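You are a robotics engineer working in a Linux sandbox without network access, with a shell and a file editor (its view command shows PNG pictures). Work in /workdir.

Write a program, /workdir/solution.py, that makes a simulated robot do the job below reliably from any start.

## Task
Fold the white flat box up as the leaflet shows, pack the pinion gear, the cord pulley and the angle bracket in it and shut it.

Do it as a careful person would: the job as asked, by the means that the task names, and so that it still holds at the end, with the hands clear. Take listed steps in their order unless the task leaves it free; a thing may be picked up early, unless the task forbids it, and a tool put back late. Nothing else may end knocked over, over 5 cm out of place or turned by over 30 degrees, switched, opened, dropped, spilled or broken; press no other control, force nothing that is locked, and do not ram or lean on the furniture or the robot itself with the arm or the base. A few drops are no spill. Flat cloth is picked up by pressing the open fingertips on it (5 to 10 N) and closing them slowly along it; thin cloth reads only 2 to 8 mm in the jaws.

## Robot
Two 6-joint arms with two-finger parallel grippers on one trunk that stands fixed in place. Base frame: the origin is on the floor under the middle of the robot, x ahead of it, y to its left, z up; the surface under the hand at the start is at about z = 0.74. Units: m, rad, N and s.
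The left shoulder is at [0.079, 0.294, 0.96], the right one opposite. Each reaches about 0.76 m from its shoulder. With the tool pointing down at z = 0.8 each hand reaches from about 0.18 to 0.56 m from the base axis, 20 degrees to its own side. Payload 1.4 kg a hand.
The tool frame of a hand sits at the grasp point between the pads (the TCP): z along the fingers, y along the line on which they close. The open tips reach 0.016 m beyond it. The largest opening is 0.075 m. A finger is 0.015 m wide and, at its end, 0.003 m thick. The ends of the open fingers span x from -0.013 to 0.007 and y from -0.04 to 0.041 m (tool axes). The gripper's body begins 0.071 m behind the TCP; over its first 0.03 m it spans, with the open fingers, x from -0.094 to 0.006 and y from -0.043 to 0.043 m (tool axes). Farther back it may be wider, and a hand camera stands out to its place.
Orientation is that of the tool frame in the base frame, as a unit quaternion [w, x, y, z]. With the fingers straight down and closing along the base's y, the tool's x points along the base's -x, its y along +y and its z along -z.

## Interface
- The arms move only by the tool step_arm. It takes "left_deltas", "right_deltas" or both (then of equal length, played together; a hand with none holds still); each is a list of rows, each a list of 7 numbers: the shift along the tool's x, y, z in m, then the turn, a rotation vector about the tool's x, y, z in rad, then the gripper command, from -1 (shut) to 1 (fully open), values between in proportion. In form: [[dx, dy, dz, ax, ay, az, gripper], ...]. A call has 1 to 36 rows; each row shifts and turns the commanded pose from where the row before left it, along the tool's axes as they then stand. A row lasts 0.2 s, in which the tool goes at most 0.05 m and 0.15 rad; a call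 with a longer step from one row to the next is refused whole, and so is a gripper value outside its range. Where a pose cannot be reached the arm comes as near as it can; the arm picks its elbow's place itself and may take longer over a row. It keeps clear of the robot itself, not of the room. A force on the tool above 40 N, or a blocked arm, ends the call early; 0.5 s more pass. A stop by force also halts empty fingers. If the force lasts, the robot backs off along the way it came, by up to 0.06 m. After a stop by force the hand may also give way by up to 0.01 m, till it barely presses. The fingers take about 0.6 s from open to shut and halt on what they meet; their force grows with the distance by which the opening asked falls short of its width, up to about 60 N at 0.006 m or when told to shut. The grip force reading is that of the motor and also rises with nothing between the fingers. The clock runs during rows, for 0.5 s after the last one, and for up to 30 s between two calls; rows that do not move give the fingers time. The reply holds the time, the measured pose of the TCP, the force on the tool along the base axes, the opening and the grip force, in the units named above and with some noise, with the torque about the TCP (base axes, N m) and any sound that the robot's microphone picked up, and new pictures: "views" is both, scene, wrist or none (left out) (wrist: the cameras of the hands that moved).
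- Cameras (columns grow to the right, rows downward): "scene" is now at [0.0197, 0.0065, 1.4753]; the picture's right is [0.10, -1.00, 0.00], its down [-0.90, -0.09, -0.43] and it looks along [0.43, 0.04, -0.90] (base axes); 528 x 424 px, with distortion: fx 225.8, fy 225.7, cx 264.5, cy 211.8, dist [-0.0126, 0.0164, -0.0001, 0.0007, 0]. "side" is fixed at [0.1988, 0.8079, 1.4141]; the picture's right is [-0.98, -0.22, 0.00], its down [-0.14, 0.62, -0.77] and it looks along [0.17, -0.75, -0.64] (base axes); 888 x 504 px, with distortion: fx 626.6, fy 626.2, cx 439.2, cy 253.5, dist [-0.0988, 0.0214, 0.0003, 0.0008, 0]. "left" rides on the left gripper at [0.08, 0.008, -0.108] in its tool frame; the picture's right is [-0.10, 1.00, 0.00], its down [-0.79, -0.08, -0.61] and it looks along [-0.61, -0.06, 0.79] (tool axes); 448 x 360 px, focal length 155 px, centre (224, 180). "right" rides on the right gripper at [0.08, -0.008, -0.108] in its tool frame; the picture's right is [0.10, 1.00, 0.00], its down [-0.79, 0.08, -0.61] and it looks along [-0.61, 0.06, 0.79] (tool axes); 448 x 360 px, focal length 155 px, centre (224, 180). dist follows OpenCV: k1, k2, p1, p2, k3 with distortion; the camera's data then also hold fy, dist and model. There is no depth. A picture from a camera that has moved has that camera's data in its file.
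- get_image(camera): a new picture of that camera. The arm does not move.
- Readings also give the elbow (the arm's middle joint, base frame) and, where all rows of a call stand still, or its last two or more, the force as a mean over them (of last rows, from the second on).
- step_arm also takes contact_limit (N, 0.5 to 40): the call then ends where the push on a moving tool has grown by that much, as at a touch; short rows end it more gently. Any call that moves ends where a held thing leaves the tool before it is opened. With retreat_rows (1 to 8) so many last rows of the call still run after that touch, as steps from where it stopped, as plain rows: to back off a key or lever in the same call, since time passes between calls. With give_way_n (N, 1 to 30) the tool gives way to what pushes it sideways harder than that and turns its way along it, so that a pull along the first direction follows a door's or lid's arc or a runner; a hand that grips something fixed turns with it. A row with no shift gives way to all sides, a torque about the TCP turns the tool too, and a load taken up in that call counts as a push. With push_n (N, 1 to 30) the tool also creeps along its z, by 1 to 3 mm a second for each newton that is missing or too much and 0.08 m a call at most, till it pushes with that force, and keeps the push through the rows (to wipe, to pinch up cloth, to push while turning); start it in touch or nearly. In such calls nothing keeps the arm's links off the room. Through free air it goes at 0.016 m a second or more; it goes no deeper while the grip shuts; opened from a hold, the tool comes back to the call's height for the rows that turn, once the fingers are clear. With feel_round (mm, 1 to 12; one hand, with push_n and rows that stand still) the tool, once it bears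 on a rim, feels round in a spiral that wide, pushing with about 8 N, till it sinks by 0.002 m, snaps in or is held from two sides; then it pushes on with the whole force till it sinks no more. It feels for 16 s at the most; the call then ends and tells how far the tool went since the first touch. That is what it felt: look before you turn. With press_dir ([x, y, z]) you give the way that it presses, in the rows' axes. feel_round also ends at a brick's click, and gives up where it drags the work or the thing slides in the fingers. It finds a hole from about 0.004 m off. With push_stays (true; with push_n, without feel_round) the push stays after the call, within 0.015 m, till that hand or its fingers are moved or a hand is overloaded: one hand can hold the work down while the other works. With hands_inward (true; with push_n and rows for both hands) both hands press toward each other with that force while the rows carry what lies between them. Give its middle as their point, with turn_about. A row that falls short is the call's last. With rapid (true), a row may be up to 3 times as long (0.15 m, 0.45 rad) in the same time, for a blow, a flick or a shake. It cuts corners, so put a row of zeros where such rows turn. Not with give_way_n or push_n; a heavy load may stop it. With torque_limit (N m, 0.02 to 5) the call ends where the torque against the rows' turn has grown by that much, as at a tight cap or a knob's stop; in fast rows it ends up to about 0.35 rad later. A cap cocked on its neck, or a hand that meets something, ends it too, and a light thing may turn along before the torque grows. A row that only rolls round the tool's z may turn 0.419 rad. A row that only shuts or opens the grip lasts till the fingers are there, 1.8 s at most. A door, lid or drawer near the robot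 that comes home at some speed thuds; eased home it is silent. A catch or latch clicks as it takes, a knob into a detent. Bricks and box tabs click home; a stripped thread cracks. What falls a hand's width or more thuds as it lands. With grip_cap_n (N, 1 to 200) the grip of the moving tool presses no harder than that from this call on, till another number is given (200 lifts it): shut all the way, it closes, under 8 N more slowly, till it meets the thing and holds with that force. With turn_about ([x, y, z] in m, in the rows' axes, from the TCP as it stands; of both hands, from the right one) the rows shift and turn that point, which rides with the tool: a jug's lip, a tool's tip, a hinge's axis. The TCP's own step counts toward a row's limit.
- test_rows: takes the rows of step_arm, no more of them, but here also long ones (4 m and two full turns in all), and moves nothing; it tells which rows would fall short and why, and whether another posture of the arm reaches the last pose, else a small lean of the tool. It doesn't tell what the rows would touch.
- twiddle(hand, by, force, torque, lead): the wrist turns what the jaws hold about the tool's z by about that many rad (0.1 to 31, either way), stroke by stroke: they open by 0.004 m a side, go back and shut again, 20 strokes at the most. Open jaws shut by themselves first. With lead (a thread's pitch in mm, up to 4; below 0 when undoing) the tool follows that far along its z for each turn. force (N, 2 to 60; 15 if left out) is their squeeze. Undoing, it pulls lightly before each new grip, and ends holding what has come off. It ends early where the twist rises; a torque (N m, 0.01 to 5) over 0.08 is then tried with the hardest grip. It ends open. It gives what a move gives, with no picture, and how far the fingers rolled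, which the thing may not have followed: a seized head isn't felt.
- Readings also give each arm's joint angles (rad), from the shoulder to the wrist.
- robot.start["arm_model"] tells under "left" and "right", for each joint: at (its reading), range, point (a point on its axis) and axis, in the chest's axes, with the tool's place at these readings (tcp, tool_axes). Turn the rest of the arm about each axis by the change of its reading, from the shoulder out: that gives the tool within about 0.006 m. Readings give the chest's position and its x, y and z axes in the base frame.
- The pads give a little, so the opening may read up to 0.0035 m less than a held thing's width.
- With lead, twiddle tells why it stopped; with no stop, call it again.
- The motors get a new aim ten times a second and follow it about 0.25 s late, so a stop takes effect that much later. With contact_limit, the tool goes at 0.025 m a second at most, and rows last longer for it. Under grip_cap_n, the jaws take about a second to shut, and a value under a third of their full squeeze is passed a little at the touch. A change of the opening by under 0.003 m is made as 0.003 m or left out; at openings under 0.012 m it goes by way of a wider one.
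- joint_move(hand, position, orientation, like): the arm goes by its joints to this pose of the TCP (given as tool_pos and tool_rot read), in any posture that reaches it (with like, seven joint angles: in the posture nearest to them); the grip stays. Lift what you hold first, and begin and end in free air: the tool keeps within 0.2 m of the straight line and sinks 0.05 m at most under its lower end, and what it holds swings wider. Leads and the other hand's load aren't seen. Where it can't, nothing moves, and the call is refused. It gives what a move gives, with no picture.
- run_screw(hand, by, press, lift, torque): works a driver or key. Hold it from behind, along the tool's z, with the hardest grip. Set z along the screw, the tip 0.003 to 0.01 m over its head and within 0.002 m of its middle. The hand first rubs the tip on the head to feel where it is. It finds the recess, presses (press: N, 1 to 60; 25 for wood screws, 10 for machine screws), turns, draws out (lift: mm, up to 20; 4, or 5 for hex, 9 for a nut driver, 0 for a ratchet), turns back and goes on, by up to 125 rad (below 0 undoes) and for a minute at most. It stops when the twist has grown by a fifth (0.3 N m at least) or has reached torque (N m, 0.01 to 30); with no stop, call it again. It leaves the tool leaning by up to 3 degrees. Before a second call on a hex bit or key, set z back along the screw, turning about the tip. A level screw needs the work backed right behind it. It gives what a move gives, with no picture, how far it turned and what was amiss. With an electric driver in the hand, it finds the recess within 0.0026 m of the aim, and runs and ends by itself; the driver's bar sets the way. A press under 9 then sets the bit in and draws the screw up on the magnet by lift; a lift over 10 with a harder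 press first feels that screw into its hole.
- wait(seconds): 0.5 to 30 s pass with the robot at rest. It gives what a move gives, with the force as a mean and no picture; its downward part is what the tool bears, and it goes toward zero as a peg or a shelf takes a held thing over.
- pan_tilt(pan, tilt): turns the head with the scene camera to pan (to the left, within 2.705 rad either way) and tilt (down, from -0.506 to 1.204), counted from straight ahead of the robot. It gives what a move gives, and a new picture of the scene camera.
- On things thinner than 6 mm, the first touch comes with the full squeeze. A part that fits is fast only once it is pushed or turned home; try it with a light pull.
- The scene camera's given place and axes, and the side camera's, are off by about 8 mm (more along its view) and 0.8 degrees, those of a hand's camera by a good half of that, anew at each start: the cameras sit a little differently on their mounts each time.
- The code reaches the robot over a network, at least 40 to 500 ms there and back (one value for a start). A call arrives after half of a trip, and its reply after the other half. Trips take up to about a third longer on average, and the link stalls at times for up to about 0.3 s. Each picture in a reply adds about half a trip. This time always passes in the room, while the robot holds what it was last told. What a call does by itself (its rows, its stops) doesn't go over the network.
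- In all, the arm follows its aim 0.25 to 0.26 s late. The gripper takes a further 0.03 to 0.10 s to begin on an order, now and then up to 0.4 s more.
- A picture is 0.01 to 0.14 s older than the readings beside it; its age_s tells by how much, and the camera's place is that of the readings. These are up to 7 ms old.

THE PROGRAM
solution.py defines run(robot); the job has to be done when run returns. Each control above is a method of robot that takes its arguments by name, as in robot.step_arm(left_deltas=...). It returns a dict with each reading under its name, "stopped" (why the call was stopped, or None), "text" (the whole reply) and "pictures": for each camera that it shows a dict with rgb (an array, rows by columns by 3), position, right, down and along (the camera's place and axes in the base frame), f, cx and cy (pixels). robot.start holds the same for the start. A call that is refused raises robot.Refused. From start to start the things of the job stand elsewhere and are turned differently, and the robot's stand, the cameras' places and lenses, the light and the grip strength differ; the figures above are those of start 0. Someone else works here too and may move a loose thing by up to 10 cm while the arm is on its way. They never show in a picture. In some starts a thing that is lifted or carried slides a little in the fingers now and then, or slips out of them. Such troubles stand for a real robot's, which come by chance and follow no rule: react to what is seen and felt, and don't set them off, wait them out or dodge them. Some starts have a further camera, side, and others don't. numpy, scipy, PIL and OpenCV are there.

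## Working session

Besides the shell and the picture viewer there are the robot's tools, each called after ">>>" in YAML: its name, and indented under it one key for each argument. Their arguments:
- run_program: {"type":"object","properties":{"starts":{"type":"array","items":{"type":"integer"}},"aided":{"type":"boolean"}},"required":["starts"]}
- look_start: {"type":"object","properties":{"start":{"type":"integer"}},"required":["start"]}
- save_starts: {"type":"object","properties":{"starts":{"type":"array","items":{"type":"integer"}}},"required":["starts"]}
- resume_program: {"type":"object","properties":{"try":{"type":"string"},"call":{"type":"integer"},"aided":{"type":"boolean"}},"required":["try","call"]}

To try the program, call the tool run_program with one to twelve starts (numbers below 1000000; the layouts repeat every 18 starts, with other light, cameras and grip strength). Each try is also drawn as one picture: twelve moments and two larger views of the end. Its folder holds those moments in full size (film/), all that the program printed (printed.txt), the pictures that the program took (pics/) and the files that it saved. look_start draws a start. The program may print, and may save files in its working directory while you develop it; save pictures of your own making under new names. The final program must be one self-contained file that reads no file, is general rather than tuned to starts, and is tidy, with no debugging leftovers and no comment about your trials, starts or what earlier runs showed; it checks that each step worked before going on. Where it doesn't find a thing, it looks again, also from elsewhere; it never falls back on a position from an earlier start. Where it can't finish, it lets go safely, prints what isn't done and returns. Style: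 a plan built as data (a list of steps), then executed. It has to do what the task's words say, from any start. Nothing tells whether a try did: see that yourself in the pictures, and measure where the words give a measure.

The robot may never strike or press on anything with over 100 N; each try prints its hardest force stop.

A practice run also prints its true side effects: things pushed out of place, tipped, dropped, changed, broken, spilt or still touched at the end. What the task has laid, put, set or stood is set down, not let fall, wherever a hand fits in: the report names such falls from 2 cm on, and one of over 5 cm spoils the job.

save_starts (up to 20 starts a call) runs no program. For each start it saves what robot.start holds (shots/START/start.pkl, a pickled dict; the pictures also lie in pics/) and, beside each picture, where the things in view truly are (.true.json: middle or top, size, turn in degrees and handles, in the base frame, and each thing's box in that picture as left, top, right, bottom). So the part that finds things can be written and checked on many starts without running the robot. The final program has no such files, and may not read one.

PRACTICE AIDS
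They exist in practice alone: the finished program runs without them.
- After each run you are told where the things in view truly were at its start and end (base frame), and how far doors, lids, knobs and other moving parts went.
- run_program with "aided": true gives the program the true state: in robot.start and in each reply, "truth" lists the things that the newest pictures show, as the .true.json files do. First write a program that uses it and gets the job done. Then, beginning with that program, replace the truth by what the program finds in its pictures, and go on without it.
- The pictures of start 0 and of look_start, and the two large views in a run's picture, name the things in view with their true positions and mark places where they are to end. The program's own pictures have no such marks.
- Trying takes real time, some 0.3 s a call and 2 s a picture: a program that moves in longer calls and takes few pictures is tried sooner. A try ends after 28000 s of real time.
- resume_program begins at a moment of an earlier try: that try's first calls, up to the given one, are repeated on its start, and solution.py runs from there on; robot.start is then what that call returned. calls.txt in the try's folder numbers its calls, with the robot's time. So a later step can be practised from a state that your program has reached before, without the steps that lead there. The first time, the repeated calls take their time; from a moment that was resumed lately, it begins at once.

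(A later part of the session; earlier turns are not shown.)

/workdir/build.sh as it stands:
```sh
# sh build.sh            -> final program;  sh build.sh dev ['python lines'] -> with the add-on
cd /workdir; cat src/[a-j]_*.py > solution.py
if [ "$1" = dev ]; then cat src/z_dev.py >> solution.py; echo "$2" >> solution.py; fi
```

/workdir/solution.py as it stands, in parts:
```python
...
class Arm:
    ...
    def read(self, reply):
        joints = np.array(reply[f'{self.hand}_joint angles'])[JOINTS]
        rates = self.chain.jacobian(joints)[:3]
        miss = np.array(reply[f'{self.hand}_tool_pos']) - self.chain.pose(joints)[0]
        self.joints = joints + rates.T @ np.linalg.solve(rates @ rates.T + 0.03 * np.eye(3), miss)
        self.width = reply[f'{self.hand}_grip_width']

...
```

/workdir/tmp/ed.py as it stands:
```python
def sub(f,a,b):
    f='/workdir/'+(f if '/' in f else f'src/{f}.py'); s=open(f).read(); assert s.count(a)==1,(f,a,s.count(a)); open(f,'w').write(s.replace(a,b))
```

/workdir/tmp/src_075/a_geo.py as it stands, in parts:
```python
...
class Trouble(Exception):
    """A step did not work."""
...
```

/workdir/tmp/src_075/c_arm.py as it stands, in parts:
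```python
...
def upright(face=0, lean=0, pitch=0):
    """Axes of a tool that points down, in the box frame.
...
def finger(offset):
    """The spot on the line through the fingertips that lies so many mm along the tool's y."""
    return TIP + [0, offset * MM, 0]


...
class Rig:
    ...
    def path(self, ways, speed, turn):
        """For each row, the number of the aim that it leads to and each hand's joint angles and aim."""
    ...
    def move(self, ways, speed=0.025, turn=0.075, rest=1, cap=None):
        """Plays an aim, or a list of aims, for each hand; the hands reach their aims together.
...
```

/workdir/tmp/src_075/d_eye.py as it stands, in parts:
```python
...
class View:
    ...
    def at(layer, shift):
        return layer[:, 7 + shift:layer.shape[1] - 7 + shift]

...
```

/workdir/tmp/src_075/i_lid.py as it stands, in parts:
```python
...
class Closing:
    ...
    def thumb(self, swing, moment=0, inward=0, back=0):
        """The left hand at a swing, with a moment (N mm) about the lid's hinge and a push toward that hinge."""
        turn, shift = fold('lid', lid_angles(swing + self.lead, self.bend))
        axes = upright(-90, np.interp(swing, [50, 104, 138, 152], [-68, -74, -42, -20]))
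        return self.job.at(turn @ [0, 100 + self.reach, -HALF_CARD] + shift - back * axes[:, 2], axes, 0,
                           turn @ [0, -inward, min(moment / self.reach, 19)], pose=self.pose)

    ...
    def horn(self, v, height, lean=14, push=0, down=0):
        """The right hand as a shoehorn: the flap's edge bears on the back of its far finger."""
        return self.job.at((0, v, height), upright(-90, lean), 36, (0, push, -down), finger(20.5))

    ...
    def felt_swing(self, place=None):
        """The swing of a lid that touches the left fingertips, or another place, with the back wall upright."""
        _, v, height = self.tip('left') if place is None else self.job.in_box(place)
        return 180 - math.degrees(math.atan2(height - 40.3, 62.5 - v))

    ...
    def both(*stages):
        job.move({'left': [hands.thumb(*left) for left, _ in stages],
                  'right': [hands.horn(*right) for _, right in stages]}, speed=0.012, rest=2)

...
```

```bash
cd /workdir && cat > tmp/p78.py <<'EOF'
import sys; sys.path.insert(0, 'tmp')
from ed import sub
sub('i_lid', '''    def horn(self, v, height, lean=14, push=0, down=0):
        """The right hand as a shoehorn: the flap's edge bears on the back of its far finger."""
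        return self.job.at((0, v, height), upright(-90, lean), 36, (0, push, -down), finger(20.5))
''', '''    def horn(self, v, height, lean=14, push=0, down=0, rub=0):
        """The right hand as a shoehorn: the flap's edge bears on the back of its far finger."""
        return self.job.at((10 * rub, v, height), upright(-90, lean), 36, (3.5 * rub, push, -down), finger(20.5))
''')
sub('i_lid', '''14 ** 2)) - 13)''', '''14 ** 2)) - 10)''')
sub('i_lid', '''    """Bends the flap back with the horn, slides both in behind the front and draws the horn out."""''',
 '''    """Bends the flap back with the horn, lowers both behind the front, rubs the flap down and draws the horn out."""''')
sub('i_lid', '''    both(((170, 780, -0.5), (-45, 28, 30, 3.5)))
''', '''    both(((170, 780, -0.5), (-45, 28, 30, 3.5)))
    for _ in range(3):
        both(*(((171, 780, -0.5), (-45, 28, 30, 3.5, 0, rub)) for rub in (1, -1, 0)))
        if hands.felt_swing() > 170.5:
            break
    if hands.felt_swing() < 168:
        job.move({'left': hands.thumb(160, 200)}, rest=2)
        raise Trouble("the flap's edge stays above the front")
''')
EOF
python3 tmp/p78.py && cat src/a_geo.py src/b_box.py src/c_arm.py
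```

```text
"""Folds a flat mailer box, packs three printed parts in it and shuts it.

PLAN, at the end of the file, lists the steps. A Kalman filter follows the box, its
hinge angles and the errors of the arms and cameras through the pictures.

Box frame: the origin is the middle of the base, u runs to the right, v toward the lid,
z up. Lengths in this frame are in mm and angles in degrees; the robot's are in m and rad.
"""
import contextlib
import copy
import math
import re
from collections import namedtuple
from dataclasses import dataclass, field, replace

import cv2
import numpy as np
from scipy.spatial import ConvexHull
from scipy.spatial.transform import Rotation

MM = 1e-3
TABLE = 0.74
UP = np.array([0.0, 0.0, 1.0])
HANDS = ('left', 'right')
OTHER = {'left': 'right', 'right': 'left'}
SIGN = {'left': -1, 'right': 1}
norm = np.linalg.norm


class Trouble(Exception):
    """A step did not work."""


# ---------------------------------------------------------------- geometry

def sin(degrees):
    return math.sin(math.radians(degrees))


def cos(degrees):
    return math.cos(math.radians(degrees))


def wrap(degrees):
    return (degrees + 180) % 360 - 180


def cross(a, b):
    a, b = np.asarray(a).T, np.asarray(b).T
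    return np.array([a[1] * b[2] - a[2] * b[1], a[2] * b[0] - a[0] * b[2], a[0] * b[1] - a[1] * b[0]]).T


def dot(a, b):
    return (a * b).sum(-1)


def unit(vectors):
    return vectors / (norm(vectors, axis=-1, keepdims=True) + 1e-12)


def rotation(vector):
    return cv2.Rodrigues(np.array(vector, float))[0]


def rotation_vector(matrix):
    skew = np.array([matrix[2, 1] - matrix[1, 2], matrix[0, 2] - matrix[2, 0], matrix[1, 0] - matrix[0, 1]]) / 2
    sine, cosine = math.sqrt(skew @ skew), (matrix.trace() - 1) / 2
    if cosine < -0.9:
        return Rotation.from_matrix(matrix).as_rotvec()
    return skew * (math.atan2(sine, cosine) / sine if sine > 1e-9 else 1)


def about_x(degrees):
    return rotation([math.radians(degrees), 0, 0])


def about_y(degrees):
    return rotation([0, math.radians(degrees), 0])


def about_z(degrees):
    return rotation([0, 0, math.radians(degrees)])


def squared_up(columns):
    return Rotation.from_matrix(np.array(columns, float).T).as_matrix()


def block(xs, ys, zs):
    return [(x, y, z) for x in xs for y in ys for z in zs]


def box_frame(pose):
    """Origin and axes of the box frame for a pose (x, y, yaw)."""
    return np.array([pose[0], pose[1], TABLE]), about_z(pose[2])


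@dataclass
class Camera:
    """A camera with OpenCV's lens model; the columns of axes are right, down and along."""
    lens: dict
    position: np.ndarray
    axes: np.ndarray

    def depth(self, points):
        return (points - self.position) @ self.axes[:, 2]

    def project(self, points):
        local = (np.asarray(points) - self.position) @ self.axes
        depth = np.maximum(local[..., 2], 0.005)
        x, y = local[..., 0] / depth, local[..., 1] / depth
        k1, k2, p1, p2, k3 = self.lens.get('dist', np.zeros(5))
        r2 = np.minimum(x * x + y * y, 3)
        swell = 1 + r2 * (k1 + r2 * (k2 + r2 * k3))
        x, y = (x * swell + 2 * p1 * x * y + p2 * (r2 + 2 * x * x),
                y * swell + 2 * p2 * x * y + p1 * (r2 + 2 * y * y))
        focus = self.lens['f']
        return np.stack([focus * x + self.lens['cx'], self.lens.get('fy', focus) * y + self.lens['cy']], -1)

    def on_level(self, pixels, height):
        """Where the rays through pixels meet a level plane; far away for rays that do not."""
        focus = self.lens['f']
        inner = np.array([[focus, 0, self.lens['cx']], [0, self.lens.get('fy', focus), self.lens['cy']], [0, 0, 1]])
        flat = cv2.undistortPoints(np.array(pixels, float).reshape(-1, 1, 2), inner,
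                                   np.array(self.lens.get('dist', np.zeros(5)), float))[:, 0]
        return self.through(self.position + np.c_[flat, np.ones(len(flat))] @ self.axes.T, height)

    def through(self, points, height):
        rays = points - self.position
        return self.position + rays * (height - self.position[2]) / np.minimum(rays[..., 2:], -1e-4)

    def nudged(self, change):
        return Camera(self.lens, self.position + change[:3], rotation(change[3:6]) @ self.axes)


# ---------------------------------------------------------------- the box

HALF_CARD = 1.4
Panel = namedtuple('Panel', 'parent hinge outward corners')


def cut_pattern():
    """The blank's panels, each with the one it hangs on, a point of its hinge and its outline."""
    def whole(half):
        return half + [(-u, v) for u, v in half[::-1]]

    tabbed = [(30, -140), (31, -143), (64, -143), (65, -140), (81, -140), (83.5, -106.5)]
    panels = {
        'base': Panel(None, (0, 0), (0, 0), whole([(86.5, -62.5), (86.5, 62.5)])),
        'front wall': Panel('base', (0, -62.5), (0, -1), whole([(87, -100), (87, -62.5)])),
        'wall top': Panel('front wall', (0, -100), (0, -1), whole([(83.5, -106.5), (83.5, -100)])),
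        'inner wall': Panel('wall top', (0, -106.5), (0, -1), whole(tabbed)),
        'back wall': Panel('base', (0, 62.5), (0, 1), whole([(87, 62.5), (87, 100)])),
        'lid': Panel('back wall', (0, 100), (0, 1), whole([(83, 100), (83, 216)])),
        'lid flap': Panel('lid', (0, 216), (0, 1), whole([(78, 216), (66, 244.5)]))}
    side = [(86.5, -59.5), (124, -59.5), (124, 59.5), (86.5, 59.5)]
    ear = [(90, 59.5), (121.5, 59.5), (121.5, 86), (112, 105), (90, 105)]
    wing = [(82, 107), (95, 113.5), (104.5, 125.5), (111, 139), (111, 197.5), (82, 208)]
    for half, k in SIGN.items():
        panels[f'{half} side'] = Panel('base', (86.5 * k, 0), (k, 0), [(k * u, v) for u, v in side][::k])
        panels[f'{half} lid wing'] = Panel('lid', (82 * k, 0), (k, 0), [(k * u, v) for u, v in wing][::k])
        for end, j in (('back', 1), ('front', -1)):
            corners = [(k * u, j * v) for u, v in ear][::k * j]
            panels[f'{half} {end} ear'] = Panel(f'{half} side', (0, 59.5 * j), (0, j), corners)
    return panels


PANELS = cut_pattern()
NAMES = list(PANELS)
HINGES = NAMES[1:]


def hinge_axis(name):
    du, dv = PANELS[name].outward
    return np.array([dv, -du, 0.0])


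def fold(name, angles):
    """Turn and shift that take a panel's points on the flat blank to the box frame."""
    panel = PANELS[name]
    if panel.parent is None:
        return np.eye(3), HALF_CARD * UP
    turn, shift = fold(panel.parent, angles)
    bend = rotation(math.radians(angles.get(name, 0)) * hinge_axis(name))
    hinge = np.array([*panel.hinge, 0.0])
    return turn @ bend, shift + turn @ (hinge - bend @ hinge)


def lineage(name):
    return [name] + lineage(PANELS[name].parent) if name else []


class Blank:
    """The flat blank as a map of its panels, 2 cells a mm, and as points along their edges."""

    def __init__(self):
        self.cells = np.zeros((1040, 1040), np.uint8)
        points, outward, owner = [], [], []
        for i, panel in enumerate(PANELS.values()):
            corners = np.array(panel.corners, float)
            cv2.fillPoly(self.cells, [np.int32(corners * 2 + 520)], i + 1)
            for a, b in zip(corners, np.roll(corners, -1, 0)):
                along, count = unit(b - a), int((norm(b - a) - 3) / 4)
                for k in range(count):
                    points.append([*((a + b) / 2 + along * 4 * (k - (count - 1) / 2)), 0])
                    outward.append([along[1], -along[0], 0])
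                    owner.append(i)
        self.points, self.outward, self.owner = np.array(points), np.array(outward), np.array(owner)
        beyond = self.panel_at(self.points + 1.5 * self.outward)
        self.carries = np.array([[hinge in lineage(name) for hinge in HINGES] for name in NAMES])
        self.creased = np.array([j >= 0 and (PANELS[NAMES[i]].parent == NAMES[j] or PANELS[NAMES[j]].parent == NAMES[i])
                                 for i, j in zip(self.owner, beyond)])

    def panel_at(self, flat):
        cell = np.clip(flat[..., :2] * 2 + 520.5, 0, 1039).astype(int)
        return self.cells[cell[..., 1], cell[..., 0]].astype(int) - 1


BLANK = Blank()


class Shape:
    """The box as it lies in the room, for a pose and its hinge angles."""

    def __init__(self, pose, angles):
        self.origin, axes = box_frame(pose)
        folds = [fold(name, angles) for name in NAMES]
        self.turn = np.array([axes @ turn for turn, _ in folds])
        self.shift = np.array([self.origin + axes @ shift * MM for _, shift in folds])

    def outlines(self):
        return [np.array(panel.corners) * MM @ turn[:, :2].T + shift
                for panel, turn, shift in zip(PANELS.values(), self.turn, self.shift)]

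    def edges(self):
        """The edge points, with their outward directions and their panels' normals."""
        turn = self.turn[BLANK.owner]
        points = np.einsum('nij,nj->ni', turn, BLANK.points * MM) + self.shift[BLANK.owner]
        return points, np.einsum('nij,nj->ni', turn, BLANK.outward), turn[:, :, 2]

    def first_hit(self, eye, points):
        """How far behind each point the ray from the eye first meets card; inf where it does not."""
        rays = points - eye
        start = np.einsum('pi,pij->pj', eye - self.shift, self.turn)[:, None]
        way = rays @ self.turn
        share = -start[..., 2] / np.where(abs(way[..., 2]) < 1e-9, 1e-9, way[..., 2])
        met = BLANK.panel_at((start + share[..., None] * way) / MM) == np.arange(len(NAMES))[:, None]
        return (np.where(met & (share > 0), share, np.inf).min(0) - 1) * norm(rays, axis=1)

    def in_slot(self, points):
        u, v, _ = ((points - self.origin) @ self.turn[0] / MM).T
        return (abs(abs(u) - 47.5) < 21) & (abs(v + 54.8) < 5)

    def rates(self, points, owner, directions):
        """How far points move along directions per unit of x, y, yaw and each hinge angle."""
        turn, shift = self.turn[1:], self.shift[1:]
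        axes = np.array([t @ hinge_axis(name) for t, name in zip(turn, HINGES)])
        pivots = shift + np.array([t[:, :2] @ PANELS[name].hinge for t, name in zip(turn, HINGES)]) * MM
        bends = cross(points, directions) @ axes.T - directions @ cross(axes, pivots).T
        yaw = cross(points - self.origin, directions)[:, 2]
        return np.c_[directions[:, :2], np.radians(yaw), np.radians(bends) * BLANK.carries[owner]]


# ---------------------------------------------------------------- the arms

OPEN = 0.075
TIP = np.array([0, 0, 0.0165])
JOINTS = [0, 1, 3, 4, 5, 6]
STIFFNESS = np.array([80, 80, 80, 10, 10, 10.0])
FRICTION = np.radians([0.27, 0.72, 0.6, 0.45, 0.52, 0.46])
SAG = np.radians([0, 0.07, 0.1, 0.8, 1.0, 0])
GIVE = 0.55 * SAG
MASSES = np.array([1.47, 0.98, 0.47, 0.4, 0.6])
MOUNT = {'left': (np.array([0.08, 0.008, -0.108]), rotation([-0.4975, -0.548, 1.6016])),
         'right': (np.array([0.08, -0.008, -0.108]), rotation([-0.5335, -0.4835, 1.4152]))}
SQUARE = -90


def upright(face=0, lean=0, pitch=0):
    """Axes of a tool that points down, in the box frame.

    The fingers flare toward +v, turned by face; the hand's top leans along the line
    on which they close by lean, and toward the flare by pitch.
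    """
    return about_z(face) @ about_y(lean) @ about_x(-pitch) @ about_z(90) @ np.diag([-1.0, 1, -1])


def pointing(along, flare):
    """Axes of a tool whose fingers point along one direction and flare toward another."""
    z = unit(np.array(along, float))
    x = -unit(flare - z * (z @ flare))
    return np.c_[x, cross(z, x), z]


def hand_pieces(opening):
    """The hand as convex pieces in the tool frame: two fingers, body, motor and camera."""
    pieces, half = [], opening / MM / 2
    for k in (-1, 1):
        sections = ((-4, 2.5, 16.5), (-24, 7, -7), (-90, 24, -45), (-94, 24, -71))
        pieces.append([p for x, thick, z in sections for p in block((x, 6), (k * half, k * (half + thick)), (z,))])
    pieces += [block((-94, 6), (-46, 46), (-101, -68)), block((-76, -12), (-32, 32), (-215, -101)),
               block((72, 98), (-19, 19), (-128, -102))]
    return [np.array(piece) * MM for piece in pieces]


def finger(offset):
    """The spot on the line through the fingertips that lies so many mm along the tool's y."""
    return TIP + [0, offset * MM, 0]


@dataclass
class Aim:
    """Where a point of the tool is to be, with the tool's axes, its opening and the force to exert.

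    spot is that point in tool axes; the force acts at lever from it. A free aim is
    reached by the joints' shortest way, any other in a straight line.
    """
    place: np.ndarray
    axes: np.ndarray
    grip: float = None
    force: np.ndarray = (0, 0, 0)
    spot: np.ndarray = field(default_factory=TIP.copy)
    lever: np.ndarray = (0, 0, 0)
    free: bool = False

    def __post_init__(self):
        for name in ('place', 'force', 'spot', 'lever'):
            setattr(self, name, np.array(getattr(self, name), float))

    def but(self, **changes):
        return replace(self, **changes)

    def moved(self, shift, **changes):
        return replace(self, place=self.place + shift, **changes)

    def eased(self, shift=0):
        return self.moved(shift, force=(0, 0, 0), free=False)

    def landing(self, height=0.008):
        """The aims that bring the tool down here slowly from a height, and only then press."""
        hover, soft = self.eased(height * UP), self.but(force=self.force * min(1, 2 / norm(self.force)))
        return [hover, None, *(hover.toward(soft, share) for share in np.linspace(0, 1, int(height / 0.004) + 2)[1:]), self]

    @property
    def tcp(self):
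        return self.place - self.axes @ self.spot

    def clearance(self, points):
        """How far the hand stays from the nearest of some points."""
        local = (points - self.tcp) @ self.axes
        facets = (ConvexHull(piece).equations for piece in hand_pieces(self.grip))
        return min((local @ planes[:, :3].T + planes[:, 3]).max(1).min(initial=1) for planes in facets)

    def closes_on(self, other):
        """Whether one finger stays put while the other closes in."""
        return self.spot[1] * other.spot[1] > 0 and 0 < other.grip < self.grip

    def toward(self, other, share):
        def mix(a, b):
            return a + (b - a) * share

        start = self
        if not np.allclose(self.spot[::2], other.spot[::2]) or self.spot[1] * other.spot[1] <= 0:
            start = self.but(place=self.tcp + self.axes @ other.spot, spot=other.spot)
        return Aim(mix(start.place, other.place),
                   self.axes @ rotation(rotation_vector(self.axes.T @ other.axes) * share),
                   mix(self.grip, other.grip) if other.grip > 0 else 0, mix(self.force, other.force),
                   mix(start.spot, other.spot), mix(self.lever, other.lever))


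class Chain:
    """An arm's six joints as the robot describes them."""

    def __init__(self, model, chest, chest_axes):
        self.zero = np.array(model['at'])[JOINTS]
        self.limits = np.array(model['range'])[JOINTS]
        self.points = np.array(model['point'])[JOINTS] @ chest_axes.T + chest
        self.axes = unit(np.array(model['axis'])[JOINTS]) @ chest_axes.T
        self.tcp = chest_axes @ model['tcp'] + chest
        self.tool = chest_axes @ squared_up(model['tool_axes'])

    def frames(self, joints):
        """Place and axes of the tool, and a point and the axis of each joint."""
        turn, shift, points, axes = np.eye(3), np.zeros(3), [], []
        for point, axis, angle in zip(self.points, self.axes, joints - self.zero):
            points.append(turn @ point + shift)
            axes.append(turn @ axis)
            turn = turn @ rotation(axis * angle)
            shift = points[-1] - turn @ point
        return turn @ self.tcp + shift, turn @ self.tool, np.array(points), np.array(axes)

    def pose(self, joints):
        return self.frames(joints)[:2]

    def jacobian(self, joints, spot=(0, 0, 0)):
        tcp, tool, points, axes = self.frames(joints)
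        return np.vstack([cross(axes, tcp + tool @ spot - points).T, axes.T])

    def reach(self, tcp, tool, joints):
        """Joint angles for a pose, searched from the given ones, and whether they were found."""
        for _ in range(40):
            place, turn, points, axes = self.frames(joints)
            error = np.r_[tcp - place, 0.2 * rotation_vector(tool @ turn.T)]
            if norm(error) < 1e-5:
                break
            rates = np.vstack([cross(axes, place - points).T, 0.2 * axes.T])
            step = np.linalg.solve(rates.T @ rates + 1e-5 * np.eye(6), rates.T @ error)
            joints = joints + step * min(1, 0.4 / abs(step).max())
        return joints, norm(error) < 1e-3

    def weight(self, joints):
        """The torques that the arm's own weight puts on its joints."""
        tcp, tool, points, axes = self.frames(joints)
        middles = np.vstack([(points[1:4] + points[2:5]) / 2, points[5], tcp + tool @ [-0.044, 0, -0.08]])
        levers = np.array([MASSES[max(j - 1, 0):] @ (middles[max(j - 1, 0):] - points[j]) for j in range(6)])
        return dot(axes, cross(levers, -9.81 * UP))


class Arm:
    """One soft arm: where its tool truly is, and the commands that bring it to an aim.

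    errors holds the joints' offsets, the shift and turn of the camera's mount and the
    joints' extra sag under weight; the tracker estimates them.
    """

    def __init__(self, hand, reply):
        self.hand = hand
        self.chain = Chain(reply['arm_model'][hand], np.array(reply['chest position']), squared_up(reply['chest axes']))
        self.errors = np.zeros(18)
        self.read(reply)
        self.restart(OPEN)

    def read(self, reply):
        joints = np.array(reply[f'{self.hand}_joint angles'])[JOINTS]
        rates = self.chain.jacobian(joints)[:3]
        miss = np.array(reply[f'{self.hand}_tool_pos']) - self.chain.pose(joints)[0]
        self.joints = joints + rates.T @ np.linalg.solve(rates @ rates.T + 0.03 * np.eye(3), miss)
        self.width = reply[f'{self.hand}_grip_width']

    def restart(self, grip):
        """Takes the present reading as the command."""
        self.wanted = self.sent = self.joints
        self.command = self.chain.pose(self.joints)
        self.heading = np.zeros(6)
        tcp, axes = self.chain.pose(self.joints + self.slack(self.joints))
        self.aim = Aim(tcp + axes @ TIP, axes, grip)

    def slack(self, joints):
        return self.errors[:6] + (SAG + self.errors[12:]) * self.chain.weight(joints)

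    def load(self):
        """The joint torques beyond friction."""
        lag = self.sent - self.joints
        return STIFFNESS * (lag - np.clip(lag, -FRICTION, FRICTION))

    def true_joints(self):
        return self.joints + self.slack(self.joints) - GIVE * self.load()

    def true_place(self):
        tcp, axes = self.chain.pose(self.true_joints())
        return tcp + axes @ self.aim.spot

    def rates(self, spot):
        """How a point of the tool shifts and turns with each of the errors."""
        joints = self.chain.jacobian(self.true_joints(), spot)
        return np.c_[joints, np.zeros((6, 6)), joints * self.chain.weight(self.joints)]

    def camera(self, lens):
        """The hand's camera, and how it shifts and turns with each of the errors."""
        tcp, axes = self.chain.pose(self.true_joints())
        spot, turn = MOUNT[self.hand]
        spot = spot + self.errors[6:9]
        rates = self.rates(spot)
        rates[:3, 6:9] = rates[3:, 9:12] = axes
        return Camera(lens, tcp + axes @ spot, axes @ rotation(self.errors[9:12]) @ turn), rates

    def solve(self, aim, seed=None):
        """Joint angles for an aim, and how far they stay from the limits (-1: out of reach)."""
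        chain = self.chain
        if seed is None:
            dx, dy, _ = aim.tcp - chain.points[0]
            seed = np.array([math.atan2(dy, dx) * np.sign(chain.axes[0, 2]), 0.6, 1.3, 1.0, 1.57, 0])
            _, tool, _, axes = chain.frames(seed)
            seed[5] = np.clip(np.sign(axes[5] @ tool[:, 2]) * rotation_vector(tool.T @ aim.axes)[2], -2, 2)
        joints, found = chain.reach(aim.tcp, aim.axes, seed + self.slack(seed))
        joints = joints - self.slack(joints - self.errors[:6])
        return joints, min(*(joints - chain.limits[:, 0]), *(chain.limits[:, 1] - joints)) if found else -1

    def reachable(self, aims):
        """The aims up to the first one that is out of reach."""
        joints = self.wanted
        for i, aim in enumerate(aims):
            joints, margin = self.solve(aim, joints)
            if margin < 0.05:
                return aims[:i]
        return aims

    def row(self, joints, aim):
        """The next row of step_arm: leads the joints by their friction and by the force asked."""
        moment = cross(aim.axes @ aim.spot + aim.lever, aim.force)
        torques = self.chain.jacobian(joints).T @ np.r_[aim.force, moment]
        joints = joints + GIVE * torques
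        grip = self.aim.grip if self.aim.closes_on(aim) else aim.grip
        self.heading = np.clip(self.heading + (joints - self.wanted) / math.radians(0.08), -1, 1)
        self.aim, self.wanted = aim, joints
        self.sent = joints + self.heading * FRICTION + torques / STIFFNESS
        (tcp, axes), (last_tcp, last_axes) = self.chain.pose(self.sent), self.command
        shift, turn = last_axes.T @ (tcp - last_tcp), rotation_vector(last_axes.T @ axes)
        share = min(1, 0.049 / (norm(shift) + 1e-9), 0.147 / (norm(turn) + 1e-9))
        self.command = last_tcp + last_axes @ shift * share, last_axes @ rotation(turn * share)
        return np.r_[shift * share, turn * share, np.clip(2 * grip / OPEN - 1, -1, 1)].tolist()


class Rig:
    """Moves both arms through lists of aims."""

    def __init__(self, robot):
        self.robot = robot
        self.arms = {hand: Arm(hand, robot.start) for hand in HANDS}
        self.clicks = 0

    def call(self, control, **arguments):
        reply = getattr(self.robot, control)(**arguments)
        self.clicks += sum(line.count('click') for line in reply['text'].splitlines() if line.startswith('heard'))
        for hand, arm in self.arms.items():
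            if f'{hand}_joint angles' in reply:
                arm.read(reply)
        return reply

    def wait(self, seconds):
        self.call('wait', seconds=seconds)

    def solved(self, hand, aim, seed):
        joints, margin = self.arms[hand].solve(aim, seed)
        if margin < 0.04:
            raise Trouble(f'the {hand} hand cannot reach {np.round(aim.place, 3)}')
        return joints

    def rows_needed(self, hand, joints, start, goal, speed, turn):
        if goal.free:
            way = np.linspace(joints, self.solved(hand, goal, None), 7)
            poses = [self.arms[hand].chain.pose(q) for q in way]
            stretch = abs(way[-1, 2] - way[0, 2]) / (0.15 * math.sin(min(*way[:, 2], math.pi / 2)))
            return max(stretch, *(6 * max(norm(p - q) / 0.04, norm(rotation_vector(a.T @ b)) / 0.125)
                                  for (p, a), (q, b) in zip(poses, poses[1:])))
        length, angle = norm(goal.tcp - start.tcp), norm(rotation_vector(start.axes.T @ goal.axes))
        push = norm((goal.force - start.force) * [1, 1, 0.4])
        return max(length / speed, angle / turn, push / 1.5, (length + 0.005 * push) / 0.04,
                   (angle + 0.02 * push) / 0.135, (start.grip - goal.grip) / 0.004 * start.closes_on(goal))

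    def path(self, ways, speed, turn):
        """For each row, the number of the aim that it leads to and each hand's joint angles and aim."""
        rows = [(0, {hand: (self.arms[hand].wanted, self.arms[hand].aim) for hand in ways})]
        for i in range(max(map(len, ways.values()))):
            starts, goals = rows[-1][1], {}
            for hand, way in ways.items():
                start = starts[hand][1]
                goal = way[i] if i < len(way) and way[i] else start.but(free=False)
                goals[hand] = goal.but(grip=start.grip) if goal.grip is None else goal
            count = math.ceil(max(1, *(self.rows_needed(hand, *starts[hand], goal, speed, turn) - 1e-6
                                       for hand, goal in goals.items())))
            ends = {hand: self.solved(hand, goal, None) for hand, goal in goals.items() if goal.free}
            for share in np.arange(1, count + 1) / count:
                row = {}
                for hand, (joints, start) in starts.items():
                    aim = start.toward(goals[hand], share)
                    if hand in ends:
                        row[hand] = joints + (ends[hand] - joints) * share, aim
                    else:
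                        row[hand] = self.solved(hand, aim, rows[-1][1][hand][0]), aim
                rows.append((i, row))
        return rows[1:]

    def move(self, ways, speed=0.025, turn=0.075, rest=1, cap=None):
        """Plays an aim, or a list of aims, for each hand; the hands reach their aims together.

        None holds still for a row. speed and turn are per row, rest is the number of still
        rows at the end, and cap limits the grip.
        """
        ways = {hand: way if isinstance(way, list) else [way] for hand, way in ways.items()}
        for _ in range(5):
            rows = self.path(ways, speed, turn)
            ways = self.play(ways, rows + rows[-1:] * rest, cap)
            if not ways:
                return
        raise Trouble('the arms were stopped again and again')

    def play(self, ways, rows, cap):
        """Sends rows; returns what is left of the ways if they end early for a harmless reason.

        That is card slipping from the jaws, or a jolt where a hand was meant to press; it then presses less.
        """
        for first in range(0, len(rows), 36):
            part = rows[first:first + 36]
            arguments = {f'{hand}_deltas': [self.arms[hand].row(*row[hand]) for _, row in part] for hand in ways}
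            try:
                reply = self.call('step_arm', **arguments, **({'grip_cap_n': cap} if cap else {}))
            except self.robot.Refused as refusal:
                self.anchor({hand: self.arms[hand].width for hand in ways})
                raise Trouble(f'a move was refused: {refusal}')
            if reply['stopped']:
                number = re.search(r'stopped in row (\d+)', reply['text'])
                index, row = part[min(int(number[1]), len(part)) - 1 if number else 0]
                aims = {hand: row[hand][1] if hand in row else arm.aim for hand, arm in self.arms.items()}
                self.anchor({hand: aim.grip for hand, aim in aims.items()})
                left = {hand: [aim] + ways.get(hand, [])[index:] for hand, aim in aims.items()
                        if hand in ways or aim.force.any()}
                if 'left the tool' not in reply['text']:
                    hand = 'left' if '(left hand)' in reply['text'] else 'right'
                    if not aims[hand].force.any() or norm(self.arms[hand].aim.tcp - aims[hand].tcp) > 0.018:
                        raise Trouble(f"an arm was {reply['stopped']}")
                    left[hand] = [aim and aim.but(force=0.9 * aim.force) for aim in left[hand]]
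                return left
            if 'out of reach' in reply['text']:
                self.anchor({hand: self.arms[hand].aim.grip for hand in ways})
                raise Trouble('an arm fell short of its aim')
        return None

    def anchor(self, grips):
        """Sets the robot's command to where the arms are, after rows that it did not follow."""
        for hand, grip in grips.items():
            arm = self.arms[hand]
            arm.restart(grip)
            tcp, axes = arm.command
            with contextlib.suppress(self.robot.Refused):
                self.call('joint_move', hand=hand, position=tcp.tolist(), like=np.insert(arm.sent, 2, 0).tolist(),
                          orientation=np.roll(Rotation.from_matrix(axes).as_quat(), 1).tolist())

    def shut_jaws(self, hand, cap):
        arm = self.arms[hand]
        arm.aim = arm.aim.but(grip=0)
        self.call('step_arm', grip_cap_n=cap, **{f'{hand}_deltas': [[0.0] * 6 + [-1.0]] * 2})
        return arm.width
```

```bash
cd /workdir && python3 tmp/dry.py 5 2>&1 | tail -5; AGAIN=1 python3 tmp/dry.py 17 2>&1 | tail -4; cat src/f_job.py src/g_parts.py
```

```text
fold the lid's left wing in 558s 180 calls 77 pics
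   near box left 10 fold_flap:1958
fold the lid's flap in 577s 186 calls 78 pics
shut the lid 626s 204 calls 81 pics
5 ok 626
shut the lid 627s 204 calls 81 pics
again 630s 206 calls 81 pics
shut the lid 681s 226 calls 85 pics
17 ok 681
# ---------------------------------------------------------------- the robot at the box

FACING = (0.358, 0.0, SQUARE)
SIDEWAYS = (0.37, -0.03, 0.0)
CARD = 3
PLATFORM = np.array(block(np.linspace(0.08, 0.16, 9), np.arange(-0.5, 0.5, 0.008), np.linspace(0.8, 0.855, 6)))
LOOKOUTS = [(0.36, 0.16, 0), (0.3, 0.15, 70), (0.42, 0.38, -30)]
SIGHTS = [((20, 30, 113), upright(30)), ((75, 30, 76), upright(0, 35)), ((50, 0, 75), upright(80, 0, -20)),
          ((30, 40, 64), upright(20, 0, 5)), ((60, 20, 74), upright(10, 15, -10))]


def home(hand):
    return Aim([0.3, -0.29 * SIGN[hand], 0.93], about_z(SQUARE) @ upright(), free=True)


class Job(Rig):
    """The arms, with what is known of the box and the parts and of what the hands hold."""

    def __init__(self, robot):
        super().__init__(robot)
        self.eye = Tracker(self)
        self.parts = {}
        self.picked = None
        self.clasped = None

    def at(self, place, axes, grip, force=(0, 0, 0), spot=TIP, side=1, pose=None, **more):
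        """An aim given in the box frame; side -1 mirrors it to the box's left half."""
        origin, frame = box_frame(self.eye.pose if pose is None else pose)
        frame, mirror = frame * [side, 1, 1], np.array([1, side, 1])
        return Aim(origin + frame @ place * MM, frame @ axes * mirror, grip * MM, frame @ force, spot * mirror, **more)

    def on(self, panel, angles, place, axes, *rest, **more):
        """An aim given on the flat blank and carried along with a panel."""
        turn, shift = fold(panel, angles)
        return self.at(turn @ place + shift, turn @ axes, *rest, **more)

    def in_box(self, point):
        origin, frame = box_frame(self.eye.pose)
        return (point - origin) @ frame / MM

    def tipped(self, aim, v, degrees):
        """An aim carried round a line on the table that runs along u; positive lifts the lid's end."""
        origin, frame = box_frame(self.eye.pose)
        pivot, turn = origin + frame[:, 1] * v * MM, rotation(frame[:, 0] * math.radians(degrees))
        return aim.but(place=pivot + turn @ (aim.place - pivot), axes=turn @ aim.axes)

    def rise(self, hand, height=0.075):
        aim = self.arms[hand].aim
        return aim.eased(UP * max(0, TABLE + height - aim.place[2]))

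    def over(self, hand, aim, height=0.075):
        """Up from where the hand is, and across to above an aim."""
        return [self.rise(hand, height), aim.eased(UP * max(0, TABLE + height - aim.place[2])).but(free=True)]

    def away(self, *hands):
        ways = {hand: [self.rise(hand), home(hand)] for hand in hands or HANDS
                if norm(self.arms[hand].aim.place - home(hand).place) > 0.02}
        if ways:
            self.move(ways, speed=0.03)

    def glance(self, camera, slid=0.003):
        """Fits the box, which may have slid by so much, to a new picture; returns whether it was there."""
        self.eye.loosen(slid)
        return self.eye.follow(camera, *self.eye.view(camera))

    def look(self, camera, slid=0.003):
        if not self.glance(camera, slid) and not self.glance('scene', slid):
            raise Trouble('the box is not as it should be')

    def stands(self, hinge, least):
        """Whether a hinge has been seen to stand at this angle or more."""
        return self.eye.angle(hinge) >= least and self.eye.spread(hinge) < 7

    def check(self, hinge, least):
        if not self.stands(hinge, least):
            raise Trouble(f'the {hinge} stands at {self.eye.angle(hinge):.0f} degrees')

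    def check_grip(self, hand, thing, least=1, most=4.5):
        if not least <= self.arms[hand].width / MM <= most:
            raise Trouble(f'the {hand} hand does not have the {thing}')

    def vantages(self):
        """Cameras to search with, round after round; the hands go elsewhere between the rounds."""
        self.away()
        yield 'scene', *HANDS
        for x, y, face in LOOKOUTS:
            self.move({hand: Aim([x, -y * SIGN[hand], 0.95], about_z(SQUARE + face * SIGN[hand]) @ upright(), free=True)
                       for hand in HANDS})
            yield 'scene', *HANDS


def find_box(job):
    for cameras in job.vantages():
        for camera in cameras:
            if job.eye.locate(camera, *job.eye.view(camera), range(-180, 180, 6), (0.37, 0), 0.24):
                return
    raise Trouble('the box is not to be seen')


def find_box_again(job, slid):
    """Looks for the box from the head, near where it should be and then anywhere."""
    job.away()
    job.eye.loosen(slid)
    view, picture = job.eye.view('scene')
    x, y, yaw = job.eye.pose
    if not (job.eye.follow('scene', view, picture, needed=0.75)
            or job.eye.locate('scene', view, picture, yaw + np.arange(-60, 61, 6), (x, y), 0.14)):
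        find_box(job)


def calibrate(job, sights):
    """Learns each arm's errors from pictures of the blank, which must lie still meanwhile."""
    eye = job.eye
    x, y, _ = eye.pose
    known, seen = (eye.state.copy(), eye.doubt.copy()), dict.fromkeys(HANDS, 0)
    for hand in HANDS:
        stand = (np.clip(x, 0.33, 0.36), SIGN[hand] * np.clip(SIGN[hand] * y, -0.07, 0.01), SQUARE)
        for place, axes in sights:
            job.move({hand: job.at(place, axes, OPEN / MM, side=SIGN[hand], pose=stand, free=True),
                      OTHER[hand]: home(OTHER[hand])}, rest=2)
            view, picture = eye.view(hand)
            eye.sight_fingertips(hand, view)
            seen[hand] += eye.follow(hand, view, picture)
    job.away()
    if min(seen.values()) < len(sights) - 1 or not job.glance('scene', 0):
        eye.adopt(*known)
        raise Trouble('the pictures of the blank do not agree')


# ---------------------------------------------------------------- moving the box

def pivot_of(pose):
    """The point on the table about which the box is turned."""
    return np.array(pose[:2]) + 0.048 * about_z(pose[2])[:2, 1]


def azimuth(hand, x, y):
    return math.degrees(math.atan2(y + 0.3 * SIGN[hand], x - 0.06))


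def drag(job, goal):
    """Slides the flat blank toward a pose under two fingertips, which go farther since they slip."""
    def aim(hand, share):
        turn = 1.15 * np.clip(wrap(goal[2] - start[2]), -40, 40) * (share - 0.5)
        middle = pivot_of(start) + 1.15 * share * (pivot_of(goal) - pivot_of(start))
        x, y = middle - 0.08 * SIGN[hand] * about_z(turn)[:2, 1]
        outward = about_z(azimuth(hand, x, y))
        tilt = np.interp(math.hypot(x - 0.06, y + 0.3 * SIGN[hand]), [0.42, 0.56], [0, 32])
        axes = about_z(SQUARE + turn) @ upright(0, 4 * SIGN[hand], np.interp(x, [0.27, 0.33], [14, 0]))
        return Aim([x, y, TABLE + CARD * MM], outward @ about_y(-tilt) @ outward.T @ axes, 0)

    start = job.eye.pose
    job.move({hand: job.over(hand, aim(hand, 0), 0.06) for hand in HANDS})
    job.look('right')
    start = job.eye.pose
    job.move({hand: aim(hand, 0).but(force=-7 * UP).landing() for hand in HANDS})
    ways = {}
    for hand in HANDS:
        job.eye.feel(hand, CARD * MM)
        way = aim(hand, 1).place - aim(hand, 0).place
        force = 2.2 * way / (norm(way) + 0.003) - 4 * UP
        ways[hand] = [aim(hand, share).but(force=force) for share in np.linspace(0, 1, 5)]
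        ways[hand] += [None, aim(hand, 1).but(force=-3 * UP)]
    job.move(ways, speed=0.014)
    yaw = start[2] + np.clip(wrap(goal[2] - start[2]), -40, 40)
    job.eye.expect_at((*(pivot_of(goal) - pivot_of((0, 0, yaw))), yaw))
    find_box_again(job, 0.012)


def side_pinch(job, hand, v, grip=0, u=106, pose=None):
    """The jaws astride a standing side, v mm from its middle."""
    toward = np.sign(v)
    axes = pointing((-cos(25), toward * sin(25), 0), (0, toward, 0))
    return job.on('right side', {'right side': 91}, (u, abs(v), 0), axes, grip, side=SIGN[hand], pose=pose)


def take_side(job, hand, v):
    job.move({hand: [job.rise(hand), side_pinch(job, hand, v, 32, 150).but(free=True)]})
    job.look(hand)
    job.move({hand: side_pinch(job, hand, v, 32)})
    job.move({hand: [side_pinch(job, hand, v, 12), side_pinch(job, hand, v), None]}, rest=2)
    job.check_grip(hand, f'{hand} side')


def carry(job, goal):
    """Slides the box to a pose by its right side."""
    job.away('left')
    take_side(job, 'right', 15)
    start = job.eye.pose
    turn, poses = wrap(goal[2] - start[2]), []
    for share in np.linspace(0, 1, 7)[1:]:
        yaw, bow = start[2] + turn * share, [0.015 * sin(180 * share) * abs(turn) / 90, 0]
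        middle = pivot_of(start) + (pivot_of(goal) - pivot_of(start)) * share - bow
        poses.append((*(middle - pivot_of((0, 0, yaw))), yaw))
    job.move({'right': [side_pinch(job, 'right', 15, pose=pose) for pose in poses]}, turn=0.1, rest=2)
    job.eye.expect_at(goal)
    job.move({'right': [side_pinch(job, 'right', 15, 25), None, side_pinch(job, 'right', 15, 25, 150)]})
    job.look('right')


def bring(job, goal, near, turned):
    """Moves the box until it lies within so many m and degrees of a pose."""
    for _ in range(7):
        pose = job.eye.pose
        if norm(pose[:2] - goal[:2]) < near and abs(wrap(pose[2] - goal[2])) < turned:
            return
        if job.eye.angle('right side') > 60:
            carry(job, goal)
        else:
            drag(job, goal)
    raise Trouble('the box does not come to its place')


def hold(job, hand, place, axes, push, side=1, look=True):
    """Pins the box to the table with shut fingertips; returns the aim that does so."""
    def aim():
        return job.at((*place, CARD), axes, 0, -push * UP, side=side)

    job.move({hand: job.over(hand, aim())})
    if look:
        job.look(hand, 0.008)
    job.move({hand: aim().landing()})
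    job.eye.feel(hand, CARD * MM)
    return job.arms[hand].aim


def braced(held, aims, share):
    """The holding hand's aims, pushing back against a share of what the other hand pushes."""
    return [held.but(force=held.force - share * aim.force * [1, 1, 0]) for aim in aims]


# ---------------------------------------------------------------- handling the parts

WAITING_SPOTS = [(0.32, 0.36), (0.42, 0.36), (0.37, 0.44), (0.5, 0.39)]
PACKED_SPOTS = {'pinion gear': (-52, 0), 'cord pulley': (-14, 32), 'angle bracket': (30, -6)}
CARRYING, APPROACH = 0.049, 0.075
FAR_SIDE = np.array([(0.6 + z / 2, y, TABLE + z) for y in np.arange(-0.22, 0.3, 0.02) for z in np.arange(0.02, 0.2, 0.02)])


@dataclass
class Grasp:
    """A hand astride a part of a given width; its fingers flare toward face and lean that way by pitch."""
    hand: str
    x: float
    y: float
    face: float
    pitch: float
    width: float

    def aim(self, height=0.0, play=None):
        """The aim at a height above the table, with the jaws shut or so much wider than the part."""
        back = (0.007 - height) * math.tan(math.radians(self.pitch))
        place = [self.x - back * cos(self.face), self.y - back * sin(self.face),
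                 TABLE + height + 0.002 + 0.004 * abs(sin(self.pitch))]
        return Aim(place, about_z(SQUARE + self.face) @ upright(0, 0, self.pitch), self.width + play if play else 0)

    def lookout(self, height):
        """The aim above the part, moved out where the robot's platform would hide the part from the camera."""
        aim = self.aim(height, 0.022)
        camera = aim.tcp + aim.axes @ MOUNT[self.hand][0]
        return aim.moved([max(0, 0.2 + 1.5 * max(0, 0.2 - self.x) - camera[0]), 0, 0])

    def possible(self, job, obstacles, play):
        aims = self.aim(0, play), self.aim(CARRYING, play), self.aim(APPROACH, play)
        return (all(job.arms[self.hand].solve(aim)[1] > 0.1 and aim.clearance(PLATFORM) > 0.016 for aim in aims)
                and aims[0].clearance(obstacles) > 0.003)


def survey(job, names):
    """Looks for parts from one place after another until each has been seen well."""
    found = {}
    for cameras in job.vantages():
        for camera in cameras:
            view, _ = job.eye.view(camera)
            for name in PARTS:
                seen = find_part(name, view)
                if seen and (name not in found or seen.match > found[name].match):
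                    found[name] = seen
        if all(name in found and found[name].match > 0.7 for name in names):
            break
    job.parts = found
    for name in names:
        if name not in found:
            raise Trouble(f'the {name} is not to be seen')


def other_parts(job, name):
    return [np.array([seen.x, seen.y, TABLE]) for other, seen in job.parts.items() if other != name]


def obstacles_for(job, name):
    """Points on the other parts and on what stands up of the box."""
    edges = job.eye.shape().edges()[0]
    return np.vstack([edges[edges[:, 2] > TABLE + 0.008]]
                     + [place + np.array(disc(22, 22)) * MM for place in other_parts(job, name)])


def choose_grasp(job, name, pitches, last=None):
    """The handiest grasp that the part's place allows, preferring one like the last."""
    part, (x, y, yaw, _), options = PARTS[name], job.parts[name], []
    for hand in HANDS:
        if part.is_round:
            grips = [(x, y, face, part.width, 0) for face in range(-90, 91, 15)]
        else:
            grips = [(x - 0.008 * cos(yaw), y - 0.008 * sin(yaw), wrap(yaw + turn + skew), part.width, abs(skew))
                     for turn in (0, 180) for skew in (0, -10, 10, -20, 20)]
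            grips += [(x, y, wrap(yaw + turn), 0.0415, 25) for turn in (90, 270)]
            grips += [(x, y, face, 0.048, 70) for face in (0, -15, 15)]
        for *place, face, width, awkward in grips:
            for pitch in pitches:
                cost = abs(pitch) + 0.15 * abs(face - azimuth(hand, x, y) / 2) + awkward
                cost += 60 * (y * SIGN[hand] > 0)
                if last and (last.hand, last.pitch) == (hand, pitch) and abs(face - last.face) < 14:
                    cost -= 15
                options.append((cost, Grasp(hand, *place, face, pitch, width)))
    obstacles = obstacles_for(job, name)
    options.sort(key=lambda option: option[0])
    return next((grasp for avoided in (np.vstack([obstacles, FAR_SIDE]), obstacles)
                 for _, grasp in options if grasp.possible(job, avoided, 0.022)), None)


def pick(job, name, pitches):
    """Looks at a part from just above it until it lies as expected, and takes it."""
    grasp = choose_grasp(job, name, pitches)
    for _ in range(4):
        if not grasp:
            raise Trouble(f'there is no way to take the {name}')
        hand = grasp.hand
        job.away(OTHER[hand])
        job.move({hand: job.over(hand, grasp.lookout(APPROACH)) + [grasp.lookout(CARRYING)]})
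        seen = find_part(name, job.eye.view(hand)[0])
        if not seen:
            raise Trouble(f'the {name} is no longer there')
        job.parts[name] = seen
        last, grasp = grasp, choose_grasp(job, name, pitches, grasp)
        if (grasp and (grasp.hand, grasp.pitch) == (hand, last.pitch) and abs(grasp.face - last.face) < 25
                and math.hypot(grasp.x - last.x, grasp.y - last.y) < 0.02):
            break
    else:
        raise Trouble(f'the {name} does not keep still')
    job.move({hand: [grasp.aim(0.03, 0.022), grasp.aim(0, 0.022)]}, speed=0.02, rest=2)
    job.shut_jaws(hand, 20)
    job.check_grip(hand, name, 15, 53)
    job.picked = replace(grasp, width=job.arms[hand].width)
    return job.picked


def carry_over(job, name, start, goal, height):
    """Lifts a part and takes it, level, to above its goal."""
    def between(share):
        x, y, face = (a + (b - a) * share for a, b in ((start.x, goal.x), (start.y, goal.y), (start.face, goal.face)))
        return replace(start, x=x, y=y, face=face).aim(height)

    job.move({start.hand: [between(share) for share in np.linspace(0, 1, 4)]}, turn=0.1)
    job.check_grip(start.hand, name, start.width / MM - 6, 53)


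def set_down(job, grasp, floor=0.0):
    """Sets the held part on the table, or on a floor above it, and lifts the hand off."""
    hand = grasp.hand
    job.move({hand: grasp.aim(floor).but(force=-3 * UP).landing(0.012)}, speed=0.015)
    job.picked = None
    job.move({hand: [grasp.aim(floor, 0.012), None, grasp.aim(0.06, 0.012)]}, cap=200)


def is_packed(job, name):
    u, v, _ = job.in_box(np.array([*job.parts[name][:2], TABLE]))
    return abs(u) < 70 and -42 < v < 48


def park(job, name, anyway=False):
    """Sets a part aside where neither the blank nor the hands will sweep over it."""
    if name not in job.parts:
        survey(job, [name])
    if 0.29 < job.parts[name].x < 0.48 and abs(job.parts[name].y) > 0.32 and not anyway:
        return
    grasp = pick(job, name, (0, 12, -12, 24, -24, 33, -33))
    taken = np.vstack([job.eye.shape().edges()[0], *other_parts(job, name)])[:, :2]
    goals = (replace(grasp, x=x, y=-y * SIGN[grasp.hand], face=face)
             for room in (0.08, 0.055) for x, y in WAITING_SPOTS for face in (0, 45, -45, 90, -90)
             if norm(taken - [x, -y * SIGN[grasp.hand]], axis=1).min() > room)
    obstacles = obstacles_for(job, name)
    goal = next((goal for goal in goals if goal.possible(job, obstacles, 0.012)), None)
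    if not goal:
        raise Trouble(f'there is no room for the {name}')
    carry_over(job, name, grasp, goal, CARRYING if job.eye.angle('right side') > 20 else 0.034)
    set_down(job, goal)
    seen = find_part(name, job.eye.view(goal.hand)[0])
    if not seen or math.hypot(seen.x - goal.x, seen.y - goal.y) > 0.035:
        raise Trouble(f'the {name} is not where it was set')
    job.parts[name] = seen


def packed_spot(job, name, grasp):
    """The grasp that sets a part in the box, as near to its own spot as the others leave room for."""
    origin, frame = box_frame(job.eye.pose)
    spots = [PACKED_SPOTS[name]] + [(u, v) for u in range(-56, 45, 4) for v in range(-14, 35, 4)]
    others, obstacles = other_parts(job, name), obstacles_for(job, name)
    for room in (0.045, 0.041):
        for spot in sorted(spots, key=lambda spot: math.dist(spot, PACKED_SPOTS[name])):
            place = origin + frame[:, :2] @ spot * MM
            goal = replace(grasp, x=place[0], y=place[1], face=wrap(job.eye.pose[2]))
            if (all(norm(place - other) > room for other in others)
                    and goal.aim(CARD * MM, 0.012).clearance(obstacles) > room - 0.044):
                return goal
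    raise Trouble(f'there is no room for the {name} in the box')


def pack(job, name):
    if name not in job.parts:
        survey(job, [name])
    if is_packed(job, name):
        return
    bring(job, SIDEWAYS, 0.04, 20)
    if not choose_grasp(job, name, (0,)):
        park(job, name, anyway=True)
    grasp = pick(job, name, (0,))
    carry_over(job, name, grasp, packed_spot(job, name, grasp), CARRYING)
    job.look(grasp.hand)
    set_down(job, packed_spot(job, name, grasp), CARD * MM)
    job.parts.pop(name)
    seen = find_part(name, job.eye.view(grasp.hand)[0])
    if seen:
        job.parts[name] = seen
    if not seen or not is_packed(job, name):
        raise Trouble(f'the {name} is not in the box')


def check_contents(job):
    """Looks at all parts again, and packs any that is no longer in the box."""
    survey(job, PARTS)
    for name in PARTS:
        pack(job, name)
```

```bash
cd /workdir && rm -rf tmp/src_078; cp -r src tmp/src_078; sh build.sh dev 'TRIES=3' && python3 -c "import ast;ast.parse(open('solution.py').read())"
```

```text
(no output)
```

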